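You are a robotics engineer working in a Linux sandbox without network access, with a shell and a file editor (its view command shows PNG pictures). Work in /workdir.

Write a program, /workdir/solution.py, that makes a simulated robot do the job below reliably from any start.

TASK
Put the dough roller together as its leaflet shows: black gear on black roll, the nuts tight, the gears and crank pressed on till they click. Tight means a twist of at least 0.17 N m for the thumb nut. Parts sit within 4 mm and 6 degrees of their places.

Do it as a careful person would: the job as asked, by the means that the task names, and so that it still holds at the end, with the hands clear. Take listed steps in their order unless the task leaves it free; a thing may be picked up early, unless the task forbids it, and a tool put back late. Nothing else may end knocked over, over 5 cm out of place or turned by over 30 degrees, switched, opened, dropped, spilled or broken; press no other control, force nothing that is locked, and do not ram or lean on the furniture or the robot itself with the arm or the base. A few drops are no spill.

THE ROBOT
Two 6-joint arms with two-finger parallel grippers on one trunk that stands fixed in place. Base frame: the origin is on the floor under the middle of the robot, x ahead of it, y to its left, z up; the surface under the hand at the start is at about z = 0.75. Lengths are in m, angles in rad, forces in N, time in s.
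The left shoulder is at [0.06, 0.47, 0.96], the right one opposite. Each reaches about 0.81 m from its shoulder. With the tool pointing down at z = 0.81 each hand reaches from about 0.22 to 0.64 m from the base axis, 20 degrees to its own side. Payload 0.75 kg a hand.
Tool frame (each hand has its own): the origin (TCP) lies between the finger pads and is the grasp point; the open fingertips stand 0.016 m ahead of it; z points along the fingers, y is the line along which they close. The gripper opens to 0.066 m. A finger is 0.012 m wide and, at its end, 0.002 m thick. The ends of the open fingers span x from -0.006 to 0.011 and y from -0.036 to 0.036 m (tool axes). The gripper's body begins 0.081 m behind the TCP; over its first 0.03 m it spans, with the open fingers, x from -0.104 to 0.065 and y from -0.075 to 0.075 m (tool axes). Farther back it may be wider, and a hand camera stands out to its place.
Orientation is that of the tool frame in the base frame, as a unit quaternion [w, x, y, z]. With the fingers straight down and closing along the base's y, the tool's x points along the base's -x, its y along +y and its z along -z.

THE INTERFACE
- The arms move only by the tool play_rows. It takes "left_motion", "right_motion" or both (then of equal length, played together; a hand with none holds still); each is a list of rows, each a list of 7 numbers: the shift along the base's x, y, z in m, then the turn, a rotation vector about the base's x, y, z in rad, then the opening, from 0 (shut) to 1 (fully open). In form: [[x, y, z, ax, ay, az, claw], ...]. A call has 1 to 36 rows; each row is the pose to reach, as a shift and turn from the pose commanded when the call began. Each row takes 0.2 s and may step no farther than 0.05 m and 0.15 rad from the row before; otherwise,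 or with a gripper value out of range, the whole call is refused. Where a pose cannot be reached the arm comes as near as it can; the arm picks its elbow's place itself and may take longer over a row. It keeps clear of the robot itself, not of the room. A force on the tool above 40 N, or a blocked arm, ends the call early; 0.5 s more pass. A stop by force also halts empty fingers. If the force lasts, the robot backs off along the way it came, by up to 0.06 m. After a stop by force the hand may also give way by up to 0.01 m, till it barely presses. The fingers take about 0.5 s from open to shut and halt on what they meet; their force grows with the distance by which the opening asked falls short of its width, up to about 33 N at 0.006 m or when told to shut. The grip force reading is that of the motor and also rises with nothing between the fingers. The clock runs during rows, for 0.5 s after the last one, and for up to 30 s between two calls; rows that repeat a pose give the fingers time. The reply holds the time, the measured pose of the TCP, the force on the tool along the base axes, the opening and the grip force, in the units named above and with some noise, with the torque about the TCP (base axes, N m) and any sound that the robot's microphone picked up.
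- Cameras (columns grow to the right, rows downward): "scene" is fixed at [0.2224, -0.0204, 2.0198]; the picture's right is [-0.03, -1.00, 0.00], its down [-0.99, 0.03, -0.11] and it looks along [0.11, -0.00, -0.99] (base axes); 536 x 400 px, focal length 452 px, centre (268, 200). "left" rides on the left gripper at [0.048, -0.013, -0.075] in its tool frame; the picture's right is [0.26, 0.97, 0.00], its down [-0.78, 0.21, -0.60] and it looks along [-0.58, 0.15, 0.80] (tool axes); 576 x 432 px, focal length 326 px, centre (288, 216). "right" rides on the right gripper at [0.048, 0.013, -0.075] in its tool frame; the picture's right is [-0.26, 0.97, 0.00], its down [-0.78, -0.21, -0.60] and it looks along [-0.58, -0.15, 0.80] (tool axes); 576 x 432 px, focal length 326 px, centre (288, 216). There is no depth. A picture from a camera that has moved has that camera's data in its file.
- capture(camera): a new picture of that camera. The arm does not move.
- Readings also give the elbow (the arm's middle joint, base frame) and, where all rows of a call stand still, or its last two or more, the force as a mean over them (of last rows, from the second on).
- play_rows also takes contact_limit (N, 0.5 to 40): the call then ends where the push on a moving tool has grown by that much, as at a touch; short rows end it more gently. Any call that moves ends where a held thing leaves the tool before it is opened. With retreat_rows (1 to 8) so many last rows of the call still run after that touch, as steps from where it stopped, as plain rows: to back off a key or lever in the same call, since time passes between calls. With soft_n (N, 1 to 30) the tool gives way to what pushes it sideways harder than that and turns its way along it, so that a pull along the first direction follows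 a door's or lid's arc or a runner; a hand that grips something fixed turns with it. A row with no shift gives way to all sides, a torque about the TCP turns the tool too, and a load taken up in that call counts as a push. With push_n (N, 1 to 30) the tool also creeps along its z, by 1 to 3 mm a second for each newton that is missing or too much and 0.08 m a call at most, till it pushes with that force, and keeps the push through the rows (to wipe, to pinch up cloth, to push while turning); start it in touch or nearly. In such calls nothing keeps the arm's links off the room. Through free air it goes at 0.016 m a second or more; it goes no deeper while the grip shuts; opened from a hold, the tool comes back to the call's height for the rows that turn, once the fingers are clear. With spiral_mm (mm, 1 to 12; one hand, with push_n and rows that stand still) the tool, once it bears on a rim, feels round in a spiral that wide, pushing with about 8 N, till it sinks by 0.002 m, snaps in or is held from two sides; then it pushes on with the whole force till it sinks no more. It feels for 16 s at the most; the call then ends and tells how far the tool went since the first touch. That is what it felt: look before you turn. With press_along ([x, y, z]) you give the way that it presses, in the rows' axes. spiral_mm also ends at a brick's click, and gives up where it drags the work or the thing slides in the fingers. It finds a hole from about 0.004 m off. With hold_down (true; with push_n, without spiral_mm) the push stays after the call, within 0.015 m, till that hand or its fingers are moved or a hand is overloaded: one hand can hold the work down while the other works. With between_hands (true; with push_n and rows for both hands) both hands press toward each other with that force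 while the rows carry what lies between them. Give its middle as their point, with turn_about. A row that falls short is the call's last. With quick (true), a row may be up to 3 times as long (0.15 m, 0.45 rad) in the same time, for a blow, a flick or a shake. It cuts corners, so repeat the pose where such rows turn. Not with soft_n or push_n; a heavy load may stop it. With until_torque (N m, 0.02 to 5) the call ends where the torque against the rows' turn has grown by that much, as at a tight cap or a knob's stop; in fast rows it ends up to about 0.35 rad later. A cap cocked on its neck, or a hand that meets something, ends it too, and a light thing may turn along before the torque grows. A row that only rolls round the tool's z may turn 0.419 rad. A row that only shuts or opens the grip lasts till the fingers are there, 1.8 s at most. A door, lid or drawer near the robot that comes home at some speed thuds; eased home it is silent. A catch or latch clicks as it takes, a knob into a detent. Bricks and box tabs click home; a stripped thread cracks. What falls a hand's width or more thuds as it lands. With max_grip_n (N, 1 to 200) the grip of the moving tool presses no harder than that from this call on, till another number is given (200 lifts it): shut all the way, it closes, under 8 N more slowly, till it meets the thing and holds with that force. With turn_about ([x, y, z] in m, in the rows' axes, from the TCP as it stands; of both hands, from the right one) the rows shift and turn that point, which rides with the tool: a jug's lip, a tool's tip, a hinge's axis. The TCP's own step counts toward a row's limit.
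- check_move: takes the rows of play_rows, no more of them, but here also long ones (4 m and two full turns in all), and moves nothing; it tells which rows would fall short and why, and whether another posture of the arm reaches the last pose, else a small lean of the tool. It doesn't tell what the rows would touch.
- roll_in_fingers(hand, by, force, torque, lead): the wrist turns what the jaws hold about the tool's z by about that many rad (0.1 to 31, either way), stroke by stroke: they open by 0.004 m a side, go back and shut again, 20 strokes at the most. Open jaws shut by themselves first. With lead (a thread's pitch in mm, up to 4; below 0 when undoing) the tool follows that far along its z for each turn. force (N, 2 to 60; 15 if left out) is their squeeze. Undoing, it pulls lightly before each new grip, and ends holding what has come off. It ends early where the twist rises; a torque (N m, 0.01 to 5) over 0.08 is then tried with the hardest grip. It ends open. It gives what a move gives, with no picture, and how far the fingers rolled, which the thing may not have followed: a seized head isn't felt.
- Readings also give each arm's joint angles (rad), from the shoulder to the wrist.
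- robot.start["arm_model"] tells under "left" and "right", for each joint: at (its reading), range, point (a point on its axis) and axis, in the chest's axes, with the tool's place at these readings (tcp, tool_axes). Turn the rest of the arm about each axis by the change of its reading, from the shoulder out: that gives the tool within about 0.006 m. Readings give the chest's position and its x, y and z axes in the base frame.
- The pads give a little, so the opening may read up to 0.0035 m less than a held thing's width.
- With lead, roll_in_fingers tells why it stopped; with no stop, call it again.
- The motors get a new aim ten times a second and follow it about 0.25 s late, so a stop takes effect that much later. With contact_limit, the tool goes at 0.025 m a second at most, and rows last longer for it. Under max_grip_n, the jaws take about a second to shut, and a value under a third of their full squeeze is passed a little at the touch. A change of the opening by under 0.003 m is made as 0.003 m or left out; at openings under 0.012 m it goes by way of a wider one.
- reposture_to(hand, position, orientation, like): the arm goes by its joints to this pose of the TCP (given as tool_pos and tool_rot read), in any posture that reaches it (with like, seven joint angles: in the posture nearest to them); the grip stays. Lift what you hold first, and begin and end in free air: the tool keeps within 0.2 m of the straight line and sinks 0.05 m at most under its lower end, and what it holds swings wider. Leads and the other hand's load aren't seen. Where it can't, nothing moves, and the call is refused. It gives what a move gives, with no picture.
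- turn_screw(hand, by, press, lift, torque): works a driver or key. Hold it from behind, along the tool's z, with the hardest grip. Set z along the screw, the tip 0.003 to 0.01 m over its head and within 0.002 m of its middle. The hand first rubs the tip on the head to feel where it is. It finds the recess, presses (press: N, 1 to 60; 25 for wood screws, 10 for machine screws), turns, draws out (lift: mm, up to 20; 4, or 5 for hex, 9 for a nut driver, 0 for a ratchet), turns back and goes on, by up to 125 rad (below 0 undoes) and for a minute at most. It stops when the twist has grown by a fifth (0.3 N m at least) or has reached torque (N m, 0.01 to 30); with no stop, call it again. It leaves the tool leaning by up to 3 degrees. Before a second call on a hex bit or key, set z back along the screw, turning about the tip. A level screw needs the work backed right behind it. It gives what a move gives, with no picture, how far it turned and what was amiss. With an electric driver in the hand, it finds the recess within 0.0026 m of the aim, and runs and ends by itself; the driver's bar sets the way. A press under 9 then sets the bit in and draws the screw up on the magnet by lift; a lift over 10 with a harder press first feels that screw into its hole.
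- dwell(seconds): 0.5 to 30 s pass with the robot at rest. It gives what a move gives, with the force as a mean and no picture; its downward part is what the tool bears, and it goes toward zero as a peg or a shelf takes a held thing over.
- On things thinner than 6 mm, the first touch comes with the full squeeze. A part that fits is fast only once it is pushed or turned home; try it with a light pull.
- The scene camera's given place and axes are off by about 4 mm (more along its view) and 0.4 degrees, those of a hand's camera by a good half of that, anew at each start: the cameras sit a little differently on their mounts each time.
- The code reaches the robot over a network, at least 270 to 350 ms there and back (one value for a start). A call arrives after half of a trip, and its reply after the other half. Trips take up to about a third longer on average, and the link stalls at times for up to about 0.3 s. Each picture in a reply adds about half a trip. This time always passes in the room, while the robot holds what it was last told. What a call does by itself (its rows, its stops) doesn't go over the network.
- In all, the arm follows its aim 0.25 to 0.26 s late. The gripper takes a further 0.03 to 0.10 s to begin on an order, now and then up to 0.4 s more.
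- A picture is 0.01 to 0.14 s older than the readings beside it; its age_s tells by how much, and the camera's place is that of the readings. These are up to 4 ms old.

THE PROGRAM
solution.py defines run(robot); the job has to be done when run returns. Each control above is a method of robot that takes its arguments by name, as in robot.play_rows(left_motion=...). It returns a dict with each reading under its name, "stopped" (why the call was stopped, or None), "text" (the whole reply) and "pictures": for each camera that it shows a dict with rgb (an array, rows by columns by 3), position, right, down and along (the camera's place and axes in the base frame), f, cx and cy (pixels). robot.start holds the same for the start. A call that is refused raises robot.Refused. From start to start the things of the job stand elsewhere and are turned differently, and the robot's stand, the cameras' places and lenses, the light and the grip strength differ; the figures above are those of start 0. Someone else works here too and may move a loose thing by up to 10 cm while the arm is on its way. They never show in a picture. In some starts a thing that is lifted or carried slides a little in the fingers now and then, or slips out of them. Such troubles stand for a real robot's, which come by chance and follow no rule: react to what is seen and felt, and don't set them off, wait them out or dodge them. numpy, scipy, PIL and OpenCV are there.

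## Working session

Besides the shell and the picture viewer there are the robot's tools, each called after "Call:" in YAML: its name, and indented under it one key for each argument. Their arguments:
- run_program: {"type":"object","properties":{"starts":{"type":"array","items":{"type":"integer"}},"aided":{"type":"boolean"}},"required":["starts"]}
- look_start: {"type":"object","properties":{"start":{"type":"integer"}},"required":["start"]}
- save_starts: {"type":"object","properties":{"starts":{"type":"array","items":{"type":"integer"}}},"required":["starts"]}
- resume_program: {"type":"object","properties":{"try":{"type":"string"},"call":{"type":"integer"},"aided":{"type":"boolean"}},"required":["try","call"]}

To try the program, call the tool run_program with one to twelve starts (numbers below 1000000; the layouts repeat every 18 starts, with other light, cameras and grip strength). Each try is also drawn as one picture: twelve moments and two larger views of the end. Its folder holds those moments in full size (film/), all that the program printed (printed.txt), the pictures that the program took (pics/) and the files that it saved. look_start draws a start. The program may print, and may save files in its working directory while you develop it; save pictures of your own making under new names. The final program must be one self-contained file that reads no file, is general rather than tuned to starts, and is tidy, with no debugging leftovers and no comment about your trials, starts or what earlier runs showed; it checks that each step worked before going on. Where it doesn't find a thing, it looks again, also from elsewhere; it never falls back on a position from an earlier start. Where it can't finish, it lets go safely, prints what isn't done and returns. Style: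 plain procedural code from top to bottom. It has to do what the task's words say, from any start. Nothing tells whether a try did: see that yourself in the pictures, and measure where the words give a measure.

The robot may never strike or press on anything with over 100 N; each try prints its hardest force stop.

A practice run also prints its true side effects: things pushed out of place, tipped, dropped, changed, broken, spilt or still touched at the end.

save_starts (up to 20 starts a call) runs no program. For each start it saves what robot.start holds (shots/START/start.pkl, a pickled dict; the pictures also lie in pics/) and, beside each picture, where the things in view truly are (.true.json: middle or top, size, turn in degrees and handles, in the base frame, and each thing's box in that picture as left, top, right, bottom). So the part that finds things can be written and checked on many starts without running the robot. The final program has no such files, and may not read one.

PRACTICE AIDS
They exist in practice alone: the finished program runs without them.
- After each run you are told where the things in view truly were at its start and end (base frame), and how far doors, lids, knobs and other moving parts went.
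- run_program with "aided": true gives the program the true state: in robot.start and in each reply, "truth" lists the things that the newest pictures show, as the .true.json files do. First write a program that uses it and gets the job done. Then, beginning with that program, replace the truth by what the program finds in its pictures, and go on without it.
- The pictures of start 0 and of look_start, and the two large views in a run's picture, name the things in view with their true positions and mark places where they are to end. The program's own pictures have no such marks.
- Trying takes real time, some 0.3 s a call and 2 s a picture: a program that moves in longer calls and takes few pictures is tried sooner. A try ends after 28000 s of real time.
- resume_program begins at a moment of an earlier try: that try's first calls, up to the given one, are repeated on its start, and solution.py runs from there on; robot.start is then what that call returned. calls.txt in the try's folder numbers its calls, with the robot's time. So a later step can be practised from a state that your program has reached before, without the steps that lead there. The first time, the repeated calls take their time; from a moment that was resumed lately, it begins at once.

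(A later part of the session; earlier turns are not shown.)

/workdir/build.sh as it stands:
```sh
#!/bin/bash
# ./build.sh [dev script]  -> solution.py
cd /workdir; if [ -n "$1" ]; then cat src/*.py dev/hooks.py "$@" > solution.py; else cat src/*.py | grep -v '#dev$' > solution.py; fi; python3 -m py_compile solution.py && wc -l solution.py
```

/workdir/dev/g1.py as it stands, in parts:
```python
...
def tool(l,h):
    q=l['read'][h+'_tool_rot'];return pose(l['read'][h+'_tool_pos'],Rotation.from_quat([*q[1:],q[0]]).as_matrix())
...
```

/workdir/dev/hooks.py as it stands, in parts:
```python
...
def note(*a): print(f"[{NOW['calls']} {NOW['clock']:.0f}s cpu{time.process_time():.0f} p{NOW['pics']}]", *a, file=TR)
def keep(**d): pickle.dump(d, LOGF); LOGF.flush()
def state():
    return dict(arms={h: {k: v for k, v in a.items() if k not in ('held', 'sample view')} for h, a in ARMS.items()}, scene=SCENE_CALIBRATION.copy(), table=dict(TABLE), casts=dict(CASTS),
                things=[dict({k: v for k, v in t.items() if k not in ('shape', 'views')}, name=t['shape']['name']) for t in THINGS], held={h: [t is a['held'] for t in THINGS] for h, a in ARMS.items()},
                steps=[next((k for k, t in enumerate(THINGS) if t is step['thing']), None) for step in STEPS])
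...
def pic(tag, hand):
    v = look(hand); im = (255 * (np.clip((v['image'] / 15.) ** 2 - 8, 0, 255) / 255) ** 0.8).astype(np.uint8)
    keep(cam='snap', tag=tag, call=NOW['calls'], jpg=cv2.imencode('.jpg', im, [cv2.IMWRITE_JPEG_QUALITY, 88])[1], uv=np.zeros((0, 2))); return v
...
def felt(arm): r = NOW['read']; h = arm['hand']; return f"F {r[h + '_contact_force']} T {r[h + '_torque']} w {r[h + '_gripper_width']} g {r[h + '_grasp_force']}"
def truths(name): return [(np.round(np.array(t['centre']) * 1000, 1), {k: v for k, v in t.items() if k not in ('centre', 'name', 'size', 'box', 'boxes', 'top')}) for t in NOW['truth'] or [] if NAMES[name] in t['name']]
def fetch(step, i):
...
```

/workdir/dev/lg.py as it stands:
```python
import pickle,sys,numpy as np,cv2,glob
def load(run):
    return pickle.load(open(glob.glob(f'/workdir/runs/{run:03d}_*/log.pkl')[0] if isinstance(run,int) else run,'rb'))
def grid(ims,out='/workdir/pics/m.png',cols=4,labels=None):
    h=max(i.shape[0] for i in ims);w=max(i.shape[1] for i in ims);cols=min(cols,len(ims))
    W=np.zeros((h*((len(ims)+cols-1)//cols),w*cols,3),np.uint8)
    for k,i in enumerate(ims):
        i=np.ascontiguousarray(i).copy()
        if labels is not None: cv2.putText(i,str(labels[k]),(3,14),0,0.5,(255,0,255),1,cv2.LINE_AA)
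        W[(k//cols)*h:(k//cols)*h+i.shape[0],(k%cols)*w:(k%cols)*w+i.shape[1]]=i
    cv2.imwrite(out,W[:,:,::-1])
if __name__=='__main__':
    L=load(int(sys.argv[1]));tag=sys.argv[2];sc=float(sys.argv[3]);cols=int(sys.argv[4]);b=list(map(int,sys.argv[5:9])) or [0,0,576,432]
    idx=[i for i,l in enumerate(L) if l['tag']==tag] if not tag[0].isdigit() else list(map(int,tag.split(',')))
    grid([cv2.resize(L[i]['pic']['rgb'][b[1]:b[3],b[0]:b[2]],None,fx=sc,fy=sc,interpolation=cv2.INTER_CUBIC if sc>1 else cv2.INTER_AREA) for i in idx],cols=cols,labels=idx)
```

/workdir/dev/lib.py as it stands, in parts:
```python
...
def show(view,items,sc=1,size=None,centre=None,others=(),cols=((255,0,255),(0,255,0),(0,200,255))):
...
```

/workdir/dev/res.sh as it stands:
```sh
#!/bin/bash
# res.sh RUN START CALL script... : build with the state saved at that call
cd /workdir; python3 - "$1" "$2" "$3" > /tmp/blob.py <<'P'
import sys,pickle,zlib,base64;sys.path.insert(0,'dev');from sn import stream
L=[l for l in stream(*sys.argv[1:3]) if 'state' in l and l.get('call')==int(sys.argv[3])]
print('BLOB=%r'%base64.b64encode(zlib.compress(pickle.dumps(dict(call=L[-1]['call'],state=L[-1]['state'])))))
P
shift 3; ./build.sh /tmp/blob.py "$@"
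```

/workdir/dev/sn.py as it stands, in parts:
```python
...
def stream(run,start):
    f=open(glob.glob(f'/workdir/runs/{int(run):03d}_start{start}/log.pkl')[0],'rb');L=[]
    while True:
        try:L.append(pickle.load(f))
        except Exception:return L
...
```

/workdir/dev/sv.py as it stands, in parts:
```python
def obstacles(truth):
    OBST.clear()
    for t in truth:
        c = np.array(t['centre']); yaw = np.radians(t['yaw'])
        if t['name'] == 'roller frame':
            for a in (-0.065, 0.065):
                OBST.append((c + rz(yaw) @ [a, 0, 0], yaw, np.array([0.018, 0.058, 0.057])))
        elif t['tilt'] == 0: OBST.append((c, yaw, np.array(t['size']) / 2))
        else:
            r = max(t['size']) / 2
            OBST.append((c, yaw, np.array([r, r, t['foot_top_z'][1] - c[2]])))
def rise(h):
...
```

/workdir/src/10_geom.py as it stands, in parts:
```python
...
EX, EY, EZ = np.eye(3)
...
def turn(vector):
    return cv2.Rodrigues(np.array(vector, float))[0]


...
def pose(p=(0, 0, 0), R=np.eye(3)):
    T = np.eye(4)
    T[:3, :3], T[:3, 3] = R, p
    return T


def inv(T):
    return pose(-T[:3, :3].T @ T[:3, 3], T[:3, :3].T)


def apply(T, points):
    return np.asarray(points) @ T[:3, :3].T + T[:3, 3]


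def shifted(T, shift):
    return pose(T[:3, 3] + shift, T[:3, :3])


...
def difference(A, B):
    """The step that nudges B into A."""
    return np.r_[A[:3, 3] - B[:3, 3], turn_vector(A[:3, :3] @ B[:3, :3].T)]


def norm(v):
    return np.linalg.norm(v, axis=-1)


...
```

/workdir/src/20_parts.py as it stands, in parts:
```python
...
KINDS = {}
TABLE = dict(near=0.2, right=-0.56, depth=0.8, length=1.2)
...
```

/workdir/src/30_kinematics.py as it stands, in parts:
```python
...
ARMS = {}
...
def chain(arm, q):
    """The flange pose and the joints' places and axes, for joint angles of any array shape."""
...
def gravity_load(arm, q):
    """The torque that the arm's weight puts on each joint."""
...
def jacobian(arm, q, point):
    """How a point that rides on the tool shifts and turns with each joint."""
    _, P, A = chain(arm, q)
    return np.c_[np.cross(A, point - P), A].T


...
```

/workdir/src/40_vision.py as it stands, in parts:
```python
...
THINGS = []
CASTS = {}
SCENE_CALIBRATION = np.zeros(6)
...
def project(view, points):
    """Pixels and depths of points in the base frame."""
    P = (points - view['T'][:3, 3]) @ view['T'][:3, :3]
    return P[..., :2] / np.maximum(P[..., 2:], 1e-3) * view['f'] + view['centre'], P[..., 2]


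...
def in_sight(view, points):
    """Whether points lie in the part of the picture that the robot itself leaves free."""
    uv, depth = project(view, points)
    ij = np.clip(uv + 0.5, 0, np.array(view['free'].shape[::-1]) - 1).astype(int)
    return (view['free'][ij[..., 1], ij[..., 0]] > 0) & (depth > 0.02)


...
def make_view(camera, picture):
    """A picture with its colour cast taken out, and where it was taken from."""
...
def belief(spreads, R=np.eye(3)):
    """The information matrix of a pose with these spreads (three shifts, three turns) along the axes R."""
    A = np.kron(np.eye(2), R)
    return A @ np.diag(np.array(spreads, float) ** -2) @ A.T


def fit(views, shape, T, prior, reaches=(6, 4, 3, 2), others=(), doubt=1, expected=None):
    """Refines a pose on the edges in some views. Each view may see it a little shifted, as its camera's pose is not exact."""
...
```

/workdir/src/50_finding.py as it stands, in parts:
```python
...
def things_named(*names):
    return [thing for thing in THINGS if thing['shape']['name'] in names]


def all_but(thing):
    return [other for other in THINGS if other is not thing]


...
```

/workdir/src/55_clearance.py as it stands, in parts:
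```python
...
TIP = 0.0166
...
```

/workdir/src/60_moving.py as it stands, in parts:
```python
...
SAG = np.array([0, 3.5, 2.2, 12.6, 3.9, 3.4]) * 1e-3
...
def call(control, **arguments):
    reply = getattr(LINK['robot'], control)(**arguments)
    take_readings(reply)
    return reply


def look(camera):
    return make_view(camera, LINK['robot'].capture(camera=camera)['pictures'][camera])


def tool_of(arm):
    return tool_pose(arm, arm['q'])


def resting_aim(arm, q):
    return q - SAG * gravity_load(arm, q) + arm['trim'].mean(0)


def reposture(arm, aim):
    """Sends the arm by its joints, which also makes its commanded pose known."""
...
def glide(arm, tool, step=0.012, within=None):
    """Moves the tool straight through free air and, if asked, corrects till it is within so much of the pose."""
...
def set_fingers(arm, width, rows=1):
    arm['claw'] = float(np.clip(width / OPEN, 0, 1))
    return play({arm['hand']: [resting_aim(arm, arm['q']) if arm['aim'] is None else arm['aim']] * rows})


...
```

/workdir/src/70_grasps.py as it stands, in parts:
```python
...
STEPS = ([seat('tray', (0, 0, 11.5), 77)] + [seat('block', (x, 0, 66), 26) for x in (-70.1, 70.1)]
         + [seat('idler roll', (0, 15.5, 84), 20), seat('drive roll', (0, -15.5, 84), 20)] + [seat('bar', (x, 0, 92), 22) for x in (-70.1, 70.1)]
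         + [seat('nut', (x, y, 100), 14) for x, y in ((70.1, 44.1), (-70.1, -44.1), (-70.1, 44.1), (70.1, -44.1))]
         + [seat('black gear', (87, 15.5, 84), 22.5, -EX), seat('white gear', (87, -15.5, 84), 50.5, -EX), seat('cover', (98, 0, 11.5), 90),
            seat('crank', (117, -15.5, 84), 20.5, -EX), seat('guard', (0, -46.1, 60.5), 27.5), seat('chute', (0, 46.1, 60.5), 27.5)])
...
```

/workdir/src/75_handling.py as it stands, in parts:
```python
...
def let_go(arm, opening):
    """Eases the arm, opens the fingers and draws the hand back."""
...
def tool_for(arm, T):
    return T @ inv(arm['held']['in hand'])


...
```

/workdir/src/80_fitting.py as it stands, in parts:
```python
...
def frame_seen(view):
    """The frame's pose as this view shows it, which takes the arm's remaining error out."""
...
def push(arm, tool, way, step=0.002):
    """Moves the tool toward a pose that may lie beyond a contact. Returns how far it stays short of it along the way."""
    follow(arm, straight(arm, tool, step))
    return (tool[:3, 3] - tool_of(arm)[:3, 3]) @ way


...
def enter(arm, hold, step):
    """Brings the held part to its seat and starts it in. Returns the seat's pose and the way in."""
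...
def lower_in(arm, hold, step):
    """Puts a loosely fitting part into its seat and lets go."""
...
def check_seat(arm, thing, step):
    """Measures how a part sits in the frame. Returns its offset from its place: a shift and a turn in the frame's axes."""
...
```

Call:
resume_program:
  try: "015_start9"
  call: 516
  aided: true

```text
start 9: the program ran to its end; ended at 1400 s after 75 calls; force stops 0; side effects: none; picture: runs/016_start9/film.png
truly, at the start (base frame, m): roller frame middle [0.504, -0.018, 0.807], turned -95.0 degrees; flour catcher middle [0.681, -0.084, 0.759], turned 106.0 degrees; finger guard middle [0.671, 0.073, 0.752], turned 37.0 degrees; feed chute middle [0.691, 0.279, 0.769], turned -121.0 degrees; bearing block middle [0.366, -0.484, 0.771], turned -37.0 degrees; clamp bar middle [0.371, -0.324, 0.768], turned -4.0 degrees; bearing block middle [0.36, -0.144, 0.763], turned 147.0 degrees; clamp bar middle [0.425, -0.4, 0.768], turned -90.0 degrees; drive roll middle [0.387, 0.31, 0.779], turned 172.0 degrees; idler roll middle [0.45, 0.316, 0.779], turned 172.0 degrees; gear cover middle [0.571, -0.525, 0.814], turned -163.0 degrees; thumb nut middle [0.475, -0.294, 0.766], turned -80.0 degrees; thumb nut middle [0.757, -0.427, 0.758], turned 11.0 degrees; thumb nut middle [0.419, -0.334, 0.766], turned 20.0 degrees; thumb nut middle [0.674, -0.378, 0.761], turned -29.0 degrees; white roll gear middle [0.495, -0.46, 0.775], turned 180.0 degrees
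truly, at the end (base frame, m): roller frame middle [0.401, -0.001, 0.807], turned -90.0 degrees; flour catcher middle [0.401, 0.007, 0.774], turned 90.0 degrees; finger guard middle [0.671, 0.073, 0.752], turned 37.0 degrees; feed chute middle [0.691, 0.279, 0.769], turned -121.0 degrees; bearing block middle [0.401, -0.07, 0.829], turned 90.0 degrees; clamp bar middle [0.4, 0.07, 0.852], turned -90.0 degrees; bearing block middle [0.4, 0.069, 0.829], turned -90.0 degrees; clamp bar middle [0.4, -0.071, 0.852], turned 90.0 degrees; drive roll middle [0.385, -0.027, 0.834], turned 0.0 degrees; idler roll middle [0.416, -0.012, 0.834], turned 0.0 degrees; gear cover middle [0.571, -0.525, 0.814], turned -163.0 degrees; thumb nut middle [0.445, -0.071, 0.858], turned 170.0 degrees; thumb nut middle [0.757, -0.427, 0.758], turned 11.0 degrees; thumb nut middle [0.419, -0.334, 0.766], turned 20.0 degrees; thumb nut middle [0.674, -0.378, 0.761], turned -29.0 degrees; white roll gear middle [0.495, -0.46, 0.775], turned -171.0 degrees
```

```bash
cd /workdir; cut -c1-260 runs/016_start9/trace.txt | sed 's/ cpu[0-9]* p[0-9]*//' | sed "s/'foot_top_z'//"; python3 dev/sn.py 16 9 517-600 300
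```

```text
[517 1268s] dwell None 
[522 1268s]   frame [0.59] [276] [-0.64  0.01 -0.17 -0.17  0.1  -0.06]
[525 1278s] after roll [ 71.43  43.94 146.43] [ 0.83  0.8   0.88 -0.05  1.45 -2.69]
[529 1285s]   line_up 4 0.48
[535 1294s] ready [ 68.71  42.64 127.56] [(array([445., -71., 864.]), {'yaw': -32.0, 'tilt': 0, : [0.855, 0.872]})]
[536 1296s] shut [ 71.74  44.59 127.95] F [2.8, 1.9, 1.6] T [-0.15, 0.03, 0.0] w 0.0235 g 33.3
[537 1299s]   turned [ 70.58  43.21 127.65] F [0.5, -3.0, -3.1] T [0.1, 0.05, -0.02] w 0.0235 g 33.0 -0.0018759075288727175 0.010394376976996522
[538 1301s]   turned [ 71.    45.06 127.46] F [4.8, 2.8, -0.2] T [-0.1, 0.14, 0.08] w 0.0235 g 32.6 2.693155216006572 2.7103943769769967
[539 1301s] [(array([445., -71., 863.]), {'yaw': 21.0, 'tilt': 0, : [0.854, 0.871]})]
[541 1307s] back [ 70.33  42.52 126.72] F [0.0, -0.4, -0.3] T [-0.03, 0.0, 0.0] w 0.0336 g 0.1
[544 1312s] shut [ 71.94  44.39 127.8 ] F [2.4, 1.7, 1.2] T [-0.09, -0.04, -0.03] w 0.0238 g 32.6
[545 1314s]   turned [ 70.28  43.64 127.78] F [1.2, -1.0, -1.8] T [0.1, -0.02, 0.05] w 0.0238 g 32.9 -0.0029886177969030117 0.009589956762727336
[546 1316s]   turned [ 71.31  44.84 127.37] F [-4.5, -7.9, -2.2] T [0.15, -0.14, 0.04] w 0.0238 g 33.1 2.6952590063125146 2.7095899567627275
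[547 1316s] [(array([445., -71., 862.]), {'yaw': 74.0, 'tilt': 0, : [0.854, 0.871]})]
[549 1322s] back [ 69.34  42.93 128.  ] F [-0.6, -1.7, -0.4] T [0.0, -0.04, 0.02] w 0.0339 g 0.1
[553 1329s] shut [ 71.65  44.57 126.57] F [-1.4, -3.4, -0.2] T [-0.12, -0.19, -0.03] w 0.0235 g 33.6
[554 1331s]   turned [ 70.47  43.34 126.26] F [3.3, 1.5, 0.5] T [0.09, 0.02, 0.07] w 0.0235 g 33.3 -0.0067610529946813295 0.009334651577625586
[555 1334s]   turned [ 70.9   44.97 125.96] F [-3.0, -4.5, -1.9] T [0.08, -0.04, 0.03] w 0.0235 g 32.6 2.6910600978631303 2.7093346515776258
[556 1334s] [(array([445., -71., 861.]), {'yaw': 130.0, 'tilt': 0, : [0.853, 0.87]})]
[558 1339s] back [ 69.55  44.36 125.38] F [2.1, 2.6, -1.4] T [0.02, -0.09, 0.0] w 0.0345 g 0.0
[560 1342s] shut [ 71.35  45.82 125.66] F [4.2, 1.7, 1.1] T [-0.22, -0.05, 0.0] w 0.022 g 33.2
[561 1345s]   turned [ 71.44  42.44 125.19] F [2.2, 0.9, 0.4] T [0.03, 0.23, -0.03] w 0.022 g 33.2 -0.007003134327414656 0.0090892411182657
[562 1347s]   turned [ 69.99  45.4  125.  ] F [3.7, 0.7, -4.2] T [0.03, 0.03, 0.04] w 0.022 g 33.4 2.692917661372178 2.709089241118266
[563 1347s] [(array([445., -71., 860.]), {'yaw': -174.0, 'tilt': 0, : [0.852, 0.869]})]
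[565 1352s] back [ 69.27  44.44 127.28] F [-1.7, -1.4, -0.6] T [0.04, -0.08, 0.0] w 0.0342 g 0.1
[568 1357s] shut [ 71.48  44.73 126.6 ] F [0.1, -1.2, -0.6] T [-0.12, 0.01, 0.01] w 0.0226 g 33.1
[569 1360s]   turned [ 70.83  43.26 126.29] F [-1.6, -3.5, -0.4] T [0.08, 0.02, 0.02] w 0.0223 g 32.9 -0.004728814195894226 0.009864511044849866
[570 1362s]   turned [ 70.69  45.17 125.8 ] F [-4.6, -7.9, -0.4] T [0.06, -0.07, 0.03] w 0.0223 g 33.3 2.696694859229922 2.70986451104485
[571 1362s] [(array([445., -71., 860.]), {'yaw': -125.0, 'tilt': 0, : [0.851, 0.868]})]
[573 1368s] back [ 69.08  43.51 125.31] F [2.6, 1.6, -0.4] T [-0.07, 0.01, -0.02] w 0.0342 g 0.0
[575 1371s] shut [ 71.16  45.53 124.47] F [5.3, 2.9, 1.9] T [-0.17, 0.07, 0.06] w 0.0229 g 33.0
[576 1373s]   turned [ 71.2   42.81 124.29] F [-2.9, -5.0, 0.5] T [0.06, 0.04, 0.02] w 0.0226 g 33.1 -0.001626655843683966 0.01051846014699409
[577 1376s]   turned [ 69.7   45.12 123.8 ] F [0.7, -0.5, -0.5] T [0.05, 0.08, 0.0] w 0.0226 g 33.4 2.698039151830641 2.7105184601469943
[578 1376s] [(array([445., -71., 859.]), {'yaw': -77.0, 'tilt': 0, : [0.85, 0.867]})]
[580 1381s] back [ 70.75  42.03 121.23] F [-2.7, -3.2, -2.4] T [0.04, -0.08, -0.01] w 0.0345 g 0.2
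[583 1386s] shut [ 71.43  44.71 123.27] F [-1.5, -2.7, 0.8] T [-0.11, -0.06, 0.04] w 0.0235 g 32.7
[584 1388s] play_rows stopped in row 7 (right hand): the torque grew by the amount asked; the commanded pose is now the measured one stopped in row 7 (right hand): the torque grew by the amount asked; the commanded pose is now the measured one
[584 1388s]   turned [ 71.13  43.65 122.98] F [-1.0, -1.1, 0.3] T [-0.07, 0.01, 0.0] w 0.0229 g 32.3 -0.8241860581451114 None
[585 1388s] [(array([445., -71., 858.]), {'yaw': 170.0, 'tilt': 0, : [0.85, 0.867]})]
[587 1392s]    creep F [-5.0, -6.0, 0.0] T [0.17, 0.1, 0.33] w 0.0226 g 33.0 -0.8407198346709771 -0.8168784066035545
[588 1392s] [(array([445., -71., 858.]), {'yaw': 170.0, 'tilt': 0, : [0.85, 0.867]})]
[591 1400s] [(array([445., -71., 858.]), {'yaw': 170.0, 'tilt': 0, : [0.85, 0.867]})]
11
```

View /workdir/pics/m.png

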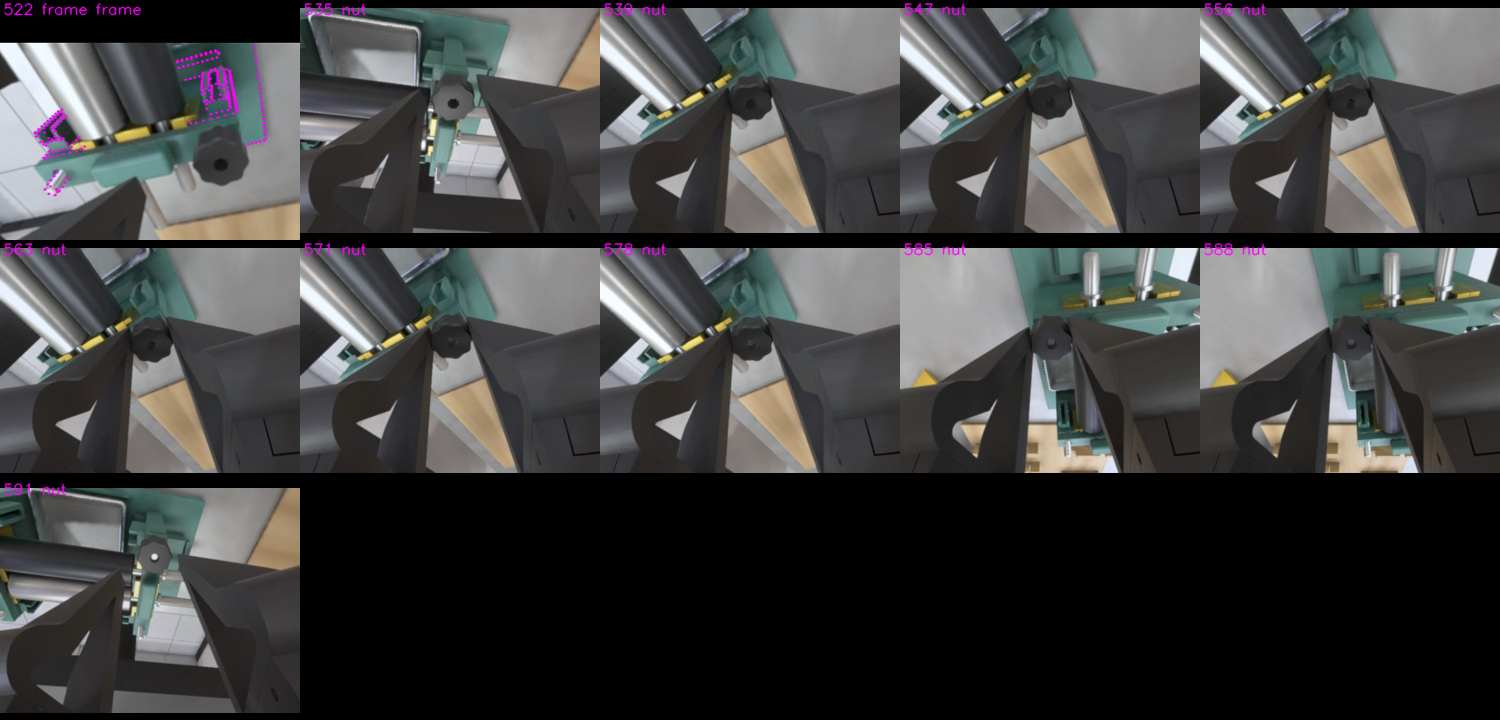

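```bash
cd /workdir
cat > dev/x5.py <<'E'
def roll(arm, angle, step=0.41, **options):
    if arm['aim'] is None: reposture(arm, resting_aim(arm, arm['q']))
    axis = chain(arm, arm['aim'])[0][:3, 2]
    rows = [[0, 0, 0] + (axis * a).tolist() + [arm['claw']] for a in np.linspace(0, angle, int(abs(angle) / step) + 2)[1:]]
    arm['aim'] = arm['aim'] + (0, 0, 0, 0, 0, angle * arm['side'])
    reply = call('play_rows', **{arm['hand'] + '_motion': rows}, **options)
    if reply['stopped'] or 'short' in reply['text']: arm['aim'] = None
    return reply
def experiment(robot):
    arm = ARMS['right']; step = STEPS[7]
    frame = frame_seen(look('right')); R = tool_of(arm)[:3, :3]; R = turn(np.cross(R[:, 2], -EZ)) @ R
    def at(h): return pose(apply(frame @ step['T'], (0, 0, h + 0.004 + TIP + 0.003)), R)
    glide(arm, at(0), 0.005, 0.001); set_fingers(arm, 0, 1)
    for j in range(14):
        roll(arm, 0.015 if j < 5 else 0.06); note('   creep', felt(arm), round(arm['q'][5], 3), round(arm['aim'][5], 3))
    pic('nut', 'right'); note([t for t in truths('nut') if t[0][2] > 800])
    let_go(arm, 0.034)
    for i in (11, 12, 13, 14):
        step = STEPS[i]; arm, hold = fetch(step, i)
        if not arm: continue
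        thing = arm['held']; keep(cam='state', state=state(), call=NOW['calls'], tag='fetched')
        try:
            if i == 13: lower_in(arm, hold, step)
            else:
                T, way = enter(arm, hold, step)
                for depth in list(np.arange(step['entry'] - 0.012, 0.006, -0.012)) + [0.004, 0, -0.004, -0.008, -0.012, -0.016, -0.02, -0.025, -0.03]:
                    short = push(arm, tool_for(arm, shifted(T, -way * depth)), way, 0.003); x = NOW['extra']
                    note('  press', round(depth * 1000), 'left', round((short + depth) * 1000, 1), felt(arm))
                    if depth < 0.005: pic('press', arm['hand']); note('      ', truths(step['name']), truths('frame')[0][0] if truths('frame') else '')
                    if 'click' in str(x): break
                let_go(arm, thing['grasp']['opening'])
            check_seat(arm, thing, step); thing['state'] = 'fixed'
            keep(cam='state', state=state(), call=NOW['calls'], tag=i)
        except Setback as e:
            note('SETBACK', e); return
E
dev/res.sh 16 9 591 dev/x5.py
```

```text
2232 solution.py
```

Call:
resume_program:
  try: "016_start9"
  call: 591
  aided: true

```text
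start 9: the program ran to its end; ended at 1526 s after 76 calls; force stops 1, the hardest at 40 N; side effects: ro gear is still touched; picture: runs/017_start9/film.png
truly, at the start (base frame, m): roller frame middle [0.504, -0.018, 0.807], turned -95.0 degrees; flour catcher middle [0.681, -0.084, 0.759], turned 106.0 degrees; finger guard middle [0.671, 0.073, 0.752], turned 37.0 degrees; feed chute middle [0.691, 0.279, 0.769], turned -121.0 degrees; bearing block middle [0.366, -0.484, 0.771], turned -37.0 degrees; clamp bar middle [0.371, -0.324, 0.768], turned -4.0 degrees; bearing block middle [0.36, -0.144, 0.763], turned 147.0 degrees; clamp bar middle [0.425, -0.4, 0.768], turned -90.0 degrees; drive roll middle [0.387, 0.31, 0.779], turned 172.0 degrees; idler roll middle [0.45, 0.316, 0.779], turned 172.0 degrees; gear cover middle [0.571, -0.525, 0.814], turned -163.0 degrees; thumb nut middle [0.475, -0.294, 0.766], turned -80.0 degrees; thumb nut middle [0.757, -0.427, 0.758], turned 11.0 degrees; thumb nut middle [0.419, -0.334, 0.766], turned 20.0 degrees; thumb nut middle [0.674, -0.378, 0.761], turned -29.0 degrees; white roll gear middle [0.495, -0.46, 0.775], turned 180.0 degrees
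truly, at the end (base frame, m): roller frame middle [0.401, -0.001, 0.807], turned -90.0 degrees; flour catcher middle [0.401, 0.007, 0.774], turned 90.0 degrees; finger guard middle [0.671, 0.073, 0.752], turned 37.0 degrees; feed chute middle [0.691, 0.279, 0.769], turned -121.0 degrees; bearing block middle [0.401, -0.07, 0.829], turned 90.0 degrees; clamp bar middle [0.4, 0.07, 0.852], turned -90.0 degrees; bearing block middle [0.4, 0.069, 0.829], turned -90.0 degrees; clamp bar middle [0.4, -0.071, 0.852], turned 90.0 degrees; drive roll middle [0.386, -0.027, 0.834], turned 1.0 degrees; idler roll middle [0.416, -0.01, 0.835], turned 9.0 degrees; gear cover middle [0.571, -0.525, 0.814], turned -163.0 degrees; thumb nut middle [0.445, -0.071, 0.858], turned 166.0 degrees; thumb nut middle [0.757, -0.427, 0.758], turned 11.0 degrees; thumb nut middle [0.419, -0.334, 0.766], turned 20.0 degrees; thumb nut middle [0.674, -0.378, 0.761], turned -29.0 degrees; white roll gear middle [0.499, -0.459, 0.775], turned -169.0 degrees
```

```bash
cd /workdir; cut -c1-230 runs/017_start9/trace.txt | sed 's/ cpu[0-9]* p[0-9]*//' | sed "s/'foot_top_z'//"; python3 dev/sn.py 17 9 615-700 300
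```

```text
[592 1402s] dwell None 
[597 1402s]   frame [0.61] [466] [-0.55  0.69  0.08 -0.09 -0.05 -0.2 ]
[605 1418s]    creep F [2.6, 1.4, 2.5] T [-0.07, 0.15, 0.0] w 0.0229 g 32.8 -2.676 -2.673
[606 1420s]    creep F [0.8, -0.1, -0.6] T [-0.13, 0.01, 0.04] w 0.0229 g 32.9 -2.669 -2.658
[607 1421s]    creep F [1.4, -0.3, 0.2] T [-0.12, -0.01, 0.04] w 0.0229 g 32.7 -2.655 -2.643
[608 1422s]    creep F [3.0, 1.8, 1.6] T [-0.07, 0.18, 0.0] w 0.0226 g 33.4 -2.634 -2.628
[609 1423s]    creep F [2.0, -0.9, 0.1] T [-0.13, 0.01, 0.03] w 0.0226 g 32.6 -2.627 -2.613
[610 1424s]    creep F [-0.1, -2.3, -0.2] T [0.01, -0.07, 0.15] w 0.0223 g 32.8 -2.574 -2.553
[611 1425s]    creep F [1.8, -2.0, 1.1] T [-0.06, 0.01, 0.26] w 0.022 g 33.0 -2.515 -2.493
[612 1426s]    creep F [1.3, -1.2, -0.2] T [-0.07, 0.01, 0.34] w 0.0223 g 33.3 -2.464 -2.433
[613 1428s]    creep F [2.2, -1.9, -0.2] T [0.03, 0.02, 0.48] w 0.0223 g 33.1 -2.412 -2.373
[614 1429s]    creep F [3.2, -0.7, 0.2] T [-0.01, 0.1, 0.53] w 0.0223 g 33.0 -2.358 -2.313
[615 1430s]    creep F [3.4, -0.9, -0.2] T [0.09, 0.03, 0.46] w 0.0226 g 32.9 -2.295 -2.253
[616 1431s]    creep F [4.8, -1.5, 0.2] T [0.0, 0.03, 0.42] w 0.0229 g 33.3 -2.225 -2.193
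[617 1432s]    creep F [3.8, -0.6, 0.2] T [-0.02, 0.08, 0.42] w 0.0229 g 33.1 -2.164 -2.133
[618 1433s]    creep F [7.6, 2.9, 3.2] T [-0.02, 0.12, 0.23] w 0.0226 g 32.5 -2.093 -2.073
[619 1433s] [(array([445., -71., 858.]), {'yaw': 166.0, 'tilt': 0, : [0.85, 0.867]})]
[626 1450s] inspect black gear 0.57 at [ 491. -523.  777.] up [ 0.03 -0.12  0.99] err [-4. -3.  2.] tilt 90
[628 1455s] inspect black gear 0.51 at [ 491. -523.  777.] up [ 0.02 -0.13  0.99] err [-4. -3.  2.] tilt 90
[628 1455s] PLAN 11 black gear ('right', array([20.,  0.,  0.]), array([ 0.13,  0.26, -0.96]), array([ 0.25,  0.26, -0.93]), True)
[630 1460s]   sight 0.43 188 [ 0.52 -0.25  3.14]
[632 1462s]   sight 0.41 191 [ 0.01 -0.67  4.  ]
[637 1472s]   line_up 5 0.75
[639 1476s]   at grasp [ 0.6  -0.61  0.21] 
[640 1477s]   grip 18.3 of 18.0
[642 1481s]   held 0.49 [128] 5 [ 1.17  0.17  3.27 -0.16  2.02 -0.61] 18.3
[644 1486s]   held 0.46 [127] 1 [-0.07 -0.14 -0.52  0.04 -1.22  0.17] 18.3
[644 1486s]   frame [0.62] [320] [ 0.48  0.71  0.03  0.08 -0.14 -0.15]
[648 1494s]   line_up 3 0.52
[649 1494s]   held 0.43 [127] 1 [ 0.12 -0.1  -0.88  0.07 -1.18  0.27] 18.3
[649 1494s]   frame [0.61] [340] [ 0.42  0.52  0.    0.07 -0.13 -0.23]
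[652 1500s]   line_up 3 0.46
[653 1502s]   entry [0. 0. 0.] 0.7 [ 0.47 -0.73  0.01]
[654 1504s]   press 10 left 16.0 F [-2.1, -7.9, 2.5] T [-0.05, 0.02, 0.06] w 0.0183 g 33.1
[655 1507s]   press 4 left 8.6 F [-4.1, -7.9, -1.7] T [-0.03, -0.05, 0.03] w 0.0183 g 32.9
[656 1507s]        [] [401.  -1. 807.]
[657 1510s]   press 0 left 7.8 F [-4.8, -10.7, 7.8] T [-0.15, 0.11, 0.01] w 0.0183 g 33.0
[658 1510s]        [] [401.  -1. 807.]
[659 1513s]   press -4 left 6.7 F [-10.3, -17.6, 9.6] T [-0.2, 0.03, 0.14] w 0.0183 g 33.1
[660 1513s]        [] [401.  -1. 807.]
[661 1516s]   press -8 left 4.2 F [-9.0, -17.1, 9.7] T [-0.42, 0.22, 0.07] w 0.0183 g 33.1
[662 1516s]        [] [401.  -1. 807.]
[663 1519s]   press -12 left 1.7 F [-12.9, -22.6, 8.3] T [-0.3, -0.01, 0.03] w 0.0183 g 32.8
[664 1519s]        [] [401.  -1. 807.]
[665 1523s]   press -16 left -1.5 F [-12.0, -21.2, 9.0] T [-0.32, 0.04, 0.02] w 0.0183 g 32.7
[666 1523s]        [] [401.  -1. 807.]
[667 1526s] play_rows stopped in row 8 (right hand): the force on the tool passed its limit at 40 N (the readings are from after the stop); the commanded pose is now the measured one heard: snap | stops so far: 1, the har
[667 1526s] SETBACK stopped: stopped in row 8 (right hand): the force on the tool passed its limit at 40 N (the readings are from after the stop); the commanded pose is now the measured one
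19
```

View /workdir/pics/m.png

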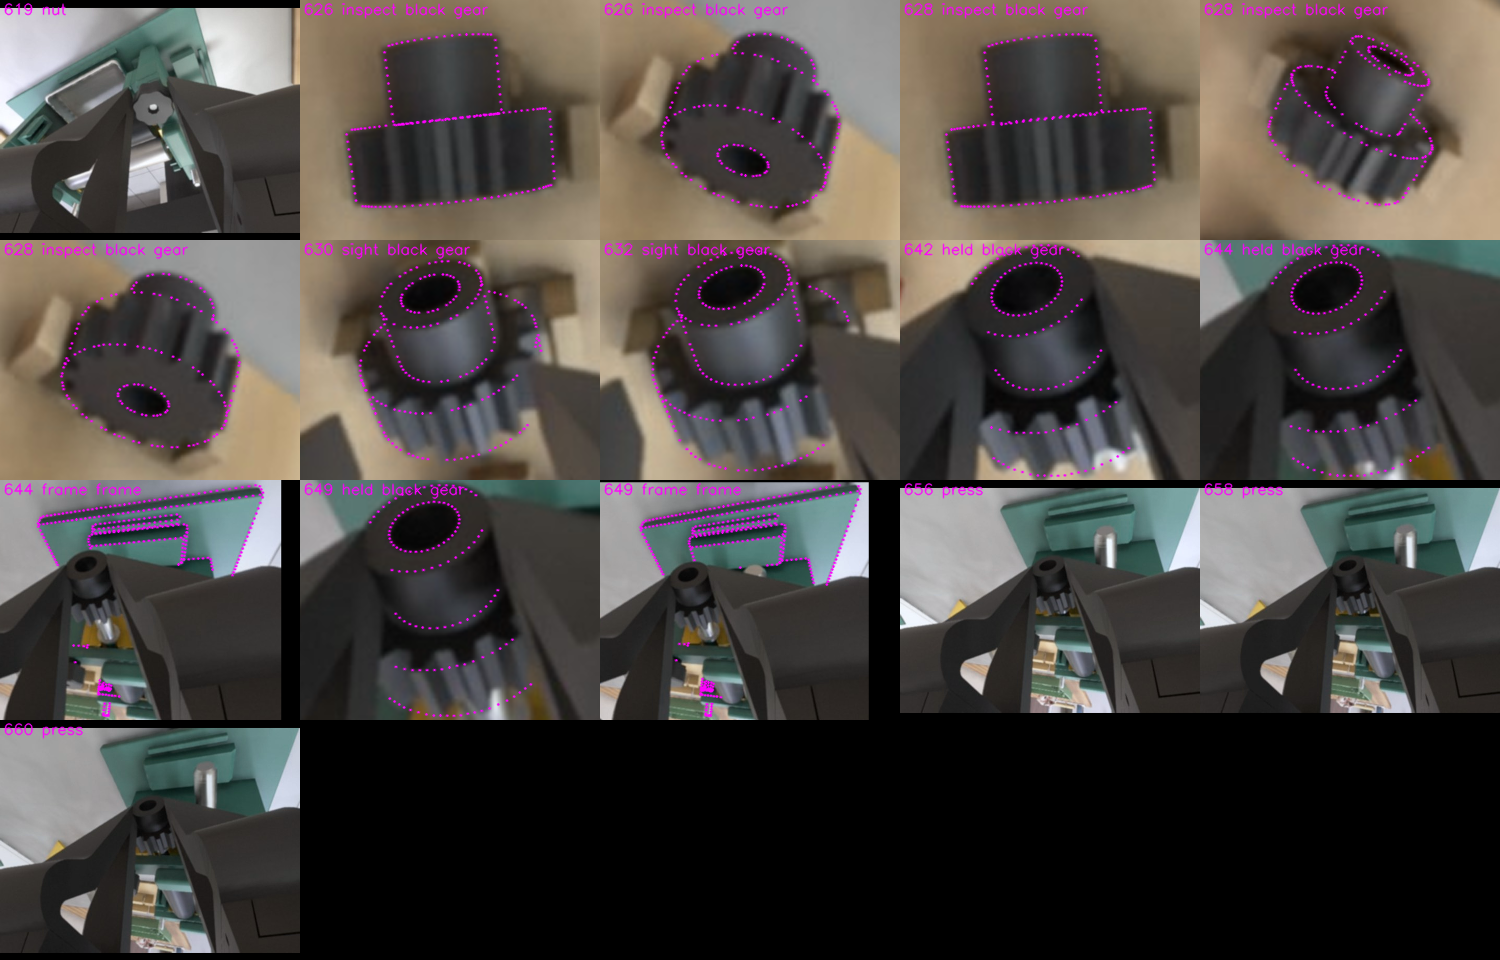

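```bash
cd /workdir; grep "^\[667" runs/017_start9/trace.txt | head -1 | cut -c200-600; cat >> dev/lib.py <<'E'
from sn import stream
def enter_state(l):
    s=l['state'];SCENE_CALIBRATION[:]=s['scene'];TABLE.update(s['table']);CASTS.clear();CASTS.update(s['casts']);THINGS.clear()
    for t in s['things']: THINGS.append(dict(t,shape=KINDS[t['name']],views=[]))
    for h,a in s['arms'].items():
        ARMS[h]=dict(a);ARMS[h]['held']=next((t for t,k in zip(THINGS,s['held'][h]) if k),None)
    for step,k in zip(STEPS,s.get('steps',[])): step['thing']=None if k is None else THINGS[k]
def view_at(l):
    enter_state(l);return make_view(l['cam'],dict(l['pic'],rgb=cv2.imdecode(l['pic']['rgb'],1)))
def note(*a): print(*a) if LOUD[0] else None
LOUD=[1]
def snap(*a): pass
def truth_error(*a): return ''
E
cat > dev/u1.py <<'E'
from lib import *
L=[l for r,s in((14,9),(14,6),(14,7),(16,9),(17,9)) for l in stream(r,s) if 'pic' in l]
for h in ('left','right'):
  X=[];Y=[];G=[]
  for l in L:
    enter_state(l);a=ARMS[h]
    if a['aim'] is None or 'things' not in l['state']: continue
    T=chain(a,a['q'])[0];tau=jacobian(a,a['q'],T[:3,3]).T@np.r_[l['read'][h+'_contact_force'],l['read'][h+'_torque']]
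    X.append(a['q']-a['aim']);Y.append(tau);G.append(gravity_load(a,a['q']))
  X,Y,G=map(np.array,(X,Y,G));_,k=np.unique(X.round(5),axis=0,return_index=True);X,Y,G=X[k],Y[k],G[k]
  for j in range(6):
    A=np.c_[X[:,j],G[:,j],np.ones(len(X))];c=np.linalg.lstsq(A,Y[:,j],rcond=None)[0];print(h,j,c,'res',(Y[:,j]-A@c).std().round(3),'sd',Y[:,j].std().round(3),len(X))
for l in [l for l in stream(17,9) if 'pic' in l and l['call']>=644]:
    v=view_at(l);a=ARMS['right'];g=a['held'];fr=things_named('frame')[0];tool=tool_of(a)
    F=fit([v],fr['shape'],fr['T'],belief([0.001,0.001,0.0003,0.001,0.001,0.005]),(14,10,7,5,3,2),all_but(fr),4)
    Tg=fit([v],g['shape'],tool@g['in hand'],belief([.001]*3+[.05]*3),(10,7,5,3,2),(),0.05)['T']
    print(l['call'],'frame seen',difference(F['seen'][0],fr['T'])*[1e3,1e3,1e3,57,57,57],'gear',apply(inv(F['seen'][0]),Tg[:3,3])*1000,(inv(F['seen'][0])@Tg)[:3,0]*57,'inhand',difference(inv(tool)@Tg,g['in hand'])[:3]*1000)
print(a['calibration'][:18].reshape(3,6)*1000,a['q'])
E
cd dev; python3 u1.py
```

```text
snap | stops so far: 1, the hardest at 40 N | stopped in row 8 (right hand): the force on the tool passed its limit at 40 N (the readings are from after the stop); the commanded pose is now the measured one
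left 0 [ 5.49  0.   -0.02] res 0.268 sd 0.269 163
left 1 [-1.18  0.06 -0.04] res 0.418 sd 0.448 163
left 2 [27.33 -0.06  0.04] res 0.582 sd 0.599 163
left 3 [ 3.05  0.2  -0.  ] res 0.112 sd 0.117 163
left 4 [35.61 -0.15 -0.02] res 0.384 sd 0.402 163
left 5 [0.2  0.16 0.  ] res 0.024 sd 0.024 163
right 0 [121.67   0.    -0.03] res 0.447 sd 0.718 257
right 1 [ 6.97  0.02 -0.05] res 0.669 sd 0.678 257
right 2 [63.4  -0.24  0.45] res 1.03 sd 1.112 257
right 3 [39.03 -0.38  0.01] res 0.165 sd 0.226 257
right 4 [87.45 -0.23  0.04] res 0.608 sd 0.783 257
right 5 [ 6.27 -0.01  0.01] res 0.05 sd 0.064 257
644 frame seen [ 0.63  0.95  0.16  0.23 -0.29 -0.28] gear [123.62  14.77  83.86] [57.    0.65 -0.37] inhand [-0.12 -0.08 -0.11]
649 frame seen [ 0.58  0.68  0.25  0.26 -0.31 -0.36] gear [112.5   16.22  84.31] [56.99 -1.11  0.05] inhand [ 0.02 -0.31  0.12]
656 frame seen [ 0.6   0.88 -0.1   0.26 -0.21 -0.24] gear [95.   16.64 85.72] [56.95 -1.11 -2.15] inhand [-0.07 -0.35 -2.12]
658 frame seen [ 0.65  0.91 -0.01  0.25 -0.19 -0.25] gear [94.12 17.42 85.4 ] [56.95 -1.04 -2.19] inhand [-0.22 -0.52 -1.82]
660 frame seen [ 0.93  1.02 -0.32  0.18 -0.17 -0.23] gear [92.22 17.98 83.91] [56.97 -0.6  -1.67] inhand [-0.76 -0.61 -0.16]
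662 frame seen [ 0.89  0.76 -0.37  0.09 -0.19 -0.22] gear [91.09 17.09 85.15] [56.99 -0.2  -1.16] inhand [-0.16 -0.11 -1.88]
664 frame seen [ 1.11  0.97 -0.66  0.05 -0.25 -0.25] gear [88.21 17.81 84.46] [56.98 -0.91 -1.16] inhand [-0.39 -0.48 -1.03]
666 frame seen [ 1.11  0.9  -0.55  0.03 -0.31 -0.27] gear [84.85 17.97 83.46] [56.99 -0.68  0.83] inhand [-0.46 -0.3   0.23]
[[-23.62 -14.67  10.76  42.51  11.51 -48.34]
 [  0.     0.59  -0.84  -0.15  -2.63  -1.07]
 [  0.    -0.41   0.3   -0.06   0.62  -1.54]] [ 0.83  0.49  1.65 -0.08  0.66 -0.71]
```

```bash
cd /workdir; cat > dev/u2.py <<'E'
from lib import *
np.set_printoptions(precision=1)
for l in [l for l in stream(17,9) if 'pic' in l and l['call']>=644]:
    enter_state(l);h='right';a=ARMS[h]
    T=chain(a,a['q'])[0];tau=jacobian(a,a['q'],T[:3,3]).T@np.r_[l['read'][h+'_contact_force'],l['read'][h+'_torque']]
    d=a['q']-a['aim']-SAG*gravity_load(a,a['q']);print(l['call'],'dq',d*1000,'tau',tau,'K',tau/d)
print(gravity_load(a,a['q']))
E
cd dev; python3 u2.py; grep -n "compl\|stiff\|kp" *.py | head
```

```text
644 dq [-1.1 -5.6 10.2 -3.5 -4.1 -2.5] tau [ 0.1  0.3  0.8 -0.   0.3 -0. ] K [-56.5 -61.6  75.5   8.3 -70.1  11.2]
649 dq [-2.4 -0.9 -1.1  3.   6.4 -4. ] tau [ 0.3  0.6  0.8  0.   0.4 -0. ] K [-106.7 -717.6 -675.    10.    64.2    5.5]
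656 dq [ -6.5  -2.7   3.1 -10.   10.2   2.8] tau [-1.3  1.8  3.6 -0.3  1.7 -0. ] K [ 195.8 -664.1 1151.3   30.3  168.5  -17.2]
658 dq [-11.9  -4.4   4.7 -10.1  18.2  -4.3] tau [-2.  -2.5  1.6 -0.5  1.8 -0. ] K [171.1 565.7 349.7  46.9  96.3   5.6]
660 dq [-16.9  -6.2   6.   -8.3  25.7 -11.2] tau [-2.4 -2.4  4.2 -0.7  3.3 -0.2] K [139.5 392.7 689.7  83.4 127.6  15.8]
662 dq [-16.5  -8.1   9.  -16.5  28.5  -9.9] tau [-2.7 -2.3  4.  -0.7  3.4 -0.1] K [163.  291.1 440.8  44.3 118.1  13. ]
664 dq [-20.6 -10.1  11.2  -8.1  30.5 -12.9] tau [-3.2 -1.1  6.5 -0.9  4.5 -0.1] K [156.7 113.  579.6 105.2 147.3   8.4]
666 dq [-19.3 -11.6  13.6 -16.9  31.1  -7. ] tau [-3.  -1.6  5.7 -0.8  4.2 -0.1] K [157.  141.6 421.6  46.2 135.4  13.6]
[ 0.   6.7  3.  -0.   0.2 -0. ]
```

```bash
cd /workdir; grep " frame \[\|line_up" runs/014_start6/trace.txt | cut -c1-170 | sed 's/ cpu[0-9]* p[0-9]*//' | tail -16; python3 dev/sn.py 14 6 218-279,frame,seat 380
```

```text
[179 484s]   line_up 1 0.82
[185 500s]   frame [0.77] [291] [ 0.9  -0.2  -0.29 -0.26  0.06 -0.05]
[191 511s]   line_up 5 0.3
[192 511s]   frame [0.77] [279] [ 1.03  0.16 -0.37 -0.17  0.02 -0.04]
[194 514s]   line_up 2 0.23
[212 555s]   line_up 1 0.64
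[218 568s]   frame [0.77] [315] [-0.73  1.2  -0.19  0.01  0.49  0.44]
[227 584s]   line_up 7 16.33
[228 584s]   frame [0.73] [345] [-0.43  1.75 -0.05  0.02  0.67  0.53]
[237 600s]   line_up 7 13.27
[238 600s]   frame [0.44] [300] [ 0.71  0.88  1.51  1.49 -0.47  0.2 ]
[247 616s]   line_up 7 2.09
[250 620s]   frame [0.59] [283] [ 1.19  3.71 -1.41  0.32 -0.24  0.22]
[259 636s]   line_up 7 2.69
[260 636s]   frame [0.63] [223] [ 2.22  3.73 -1.7   0.33 -0.43  0.55]
[269 652s]   line_up 7 2.94
7
```

View /workdir/pics/m.png

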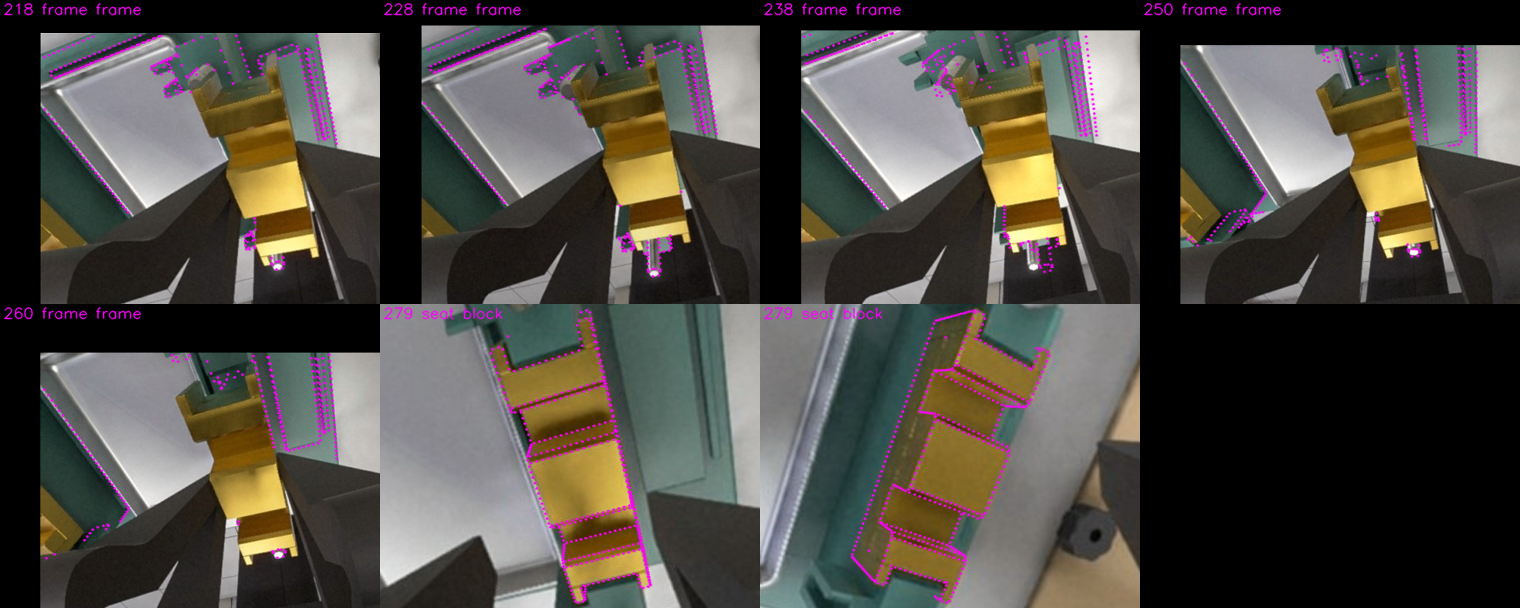

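```bash
cd /workdir
cat > dev/u3.py <<'E'
from lib import *
ims=[]
for r,s,calls in ((14,9,(124,126,194)),(14,6,(131,133,170)),(14,7,(106,153))):
  for l in [l for l in stream(r,s) if 'pic' in l and l['call'] in calls]:
    v=view_at(l);t=things_named('tray')[0]
    f=fit([v],t['shape'],t['T'],belief([.004,.004,.001,.01,.01,.1]),(10,7,5,3,2),all_but(t),3)
    T=f['seen'][0];uv=project(v,apply(T,t['shape']['corners']))[0];d=norm(apply(T,t['shape']['corners'])-v['T'][:3,3])
    ok=in_sight(v,apply(T,t['shape']['corners']));c=uv[np.argmin(d+9*~ok)]
    ims.append(show(v,[(t['shape'],T)],3,(125,100),c))
grid(ims,cols=4)
E
cd dev; python3 u3.py
```

```text
(no output)
```

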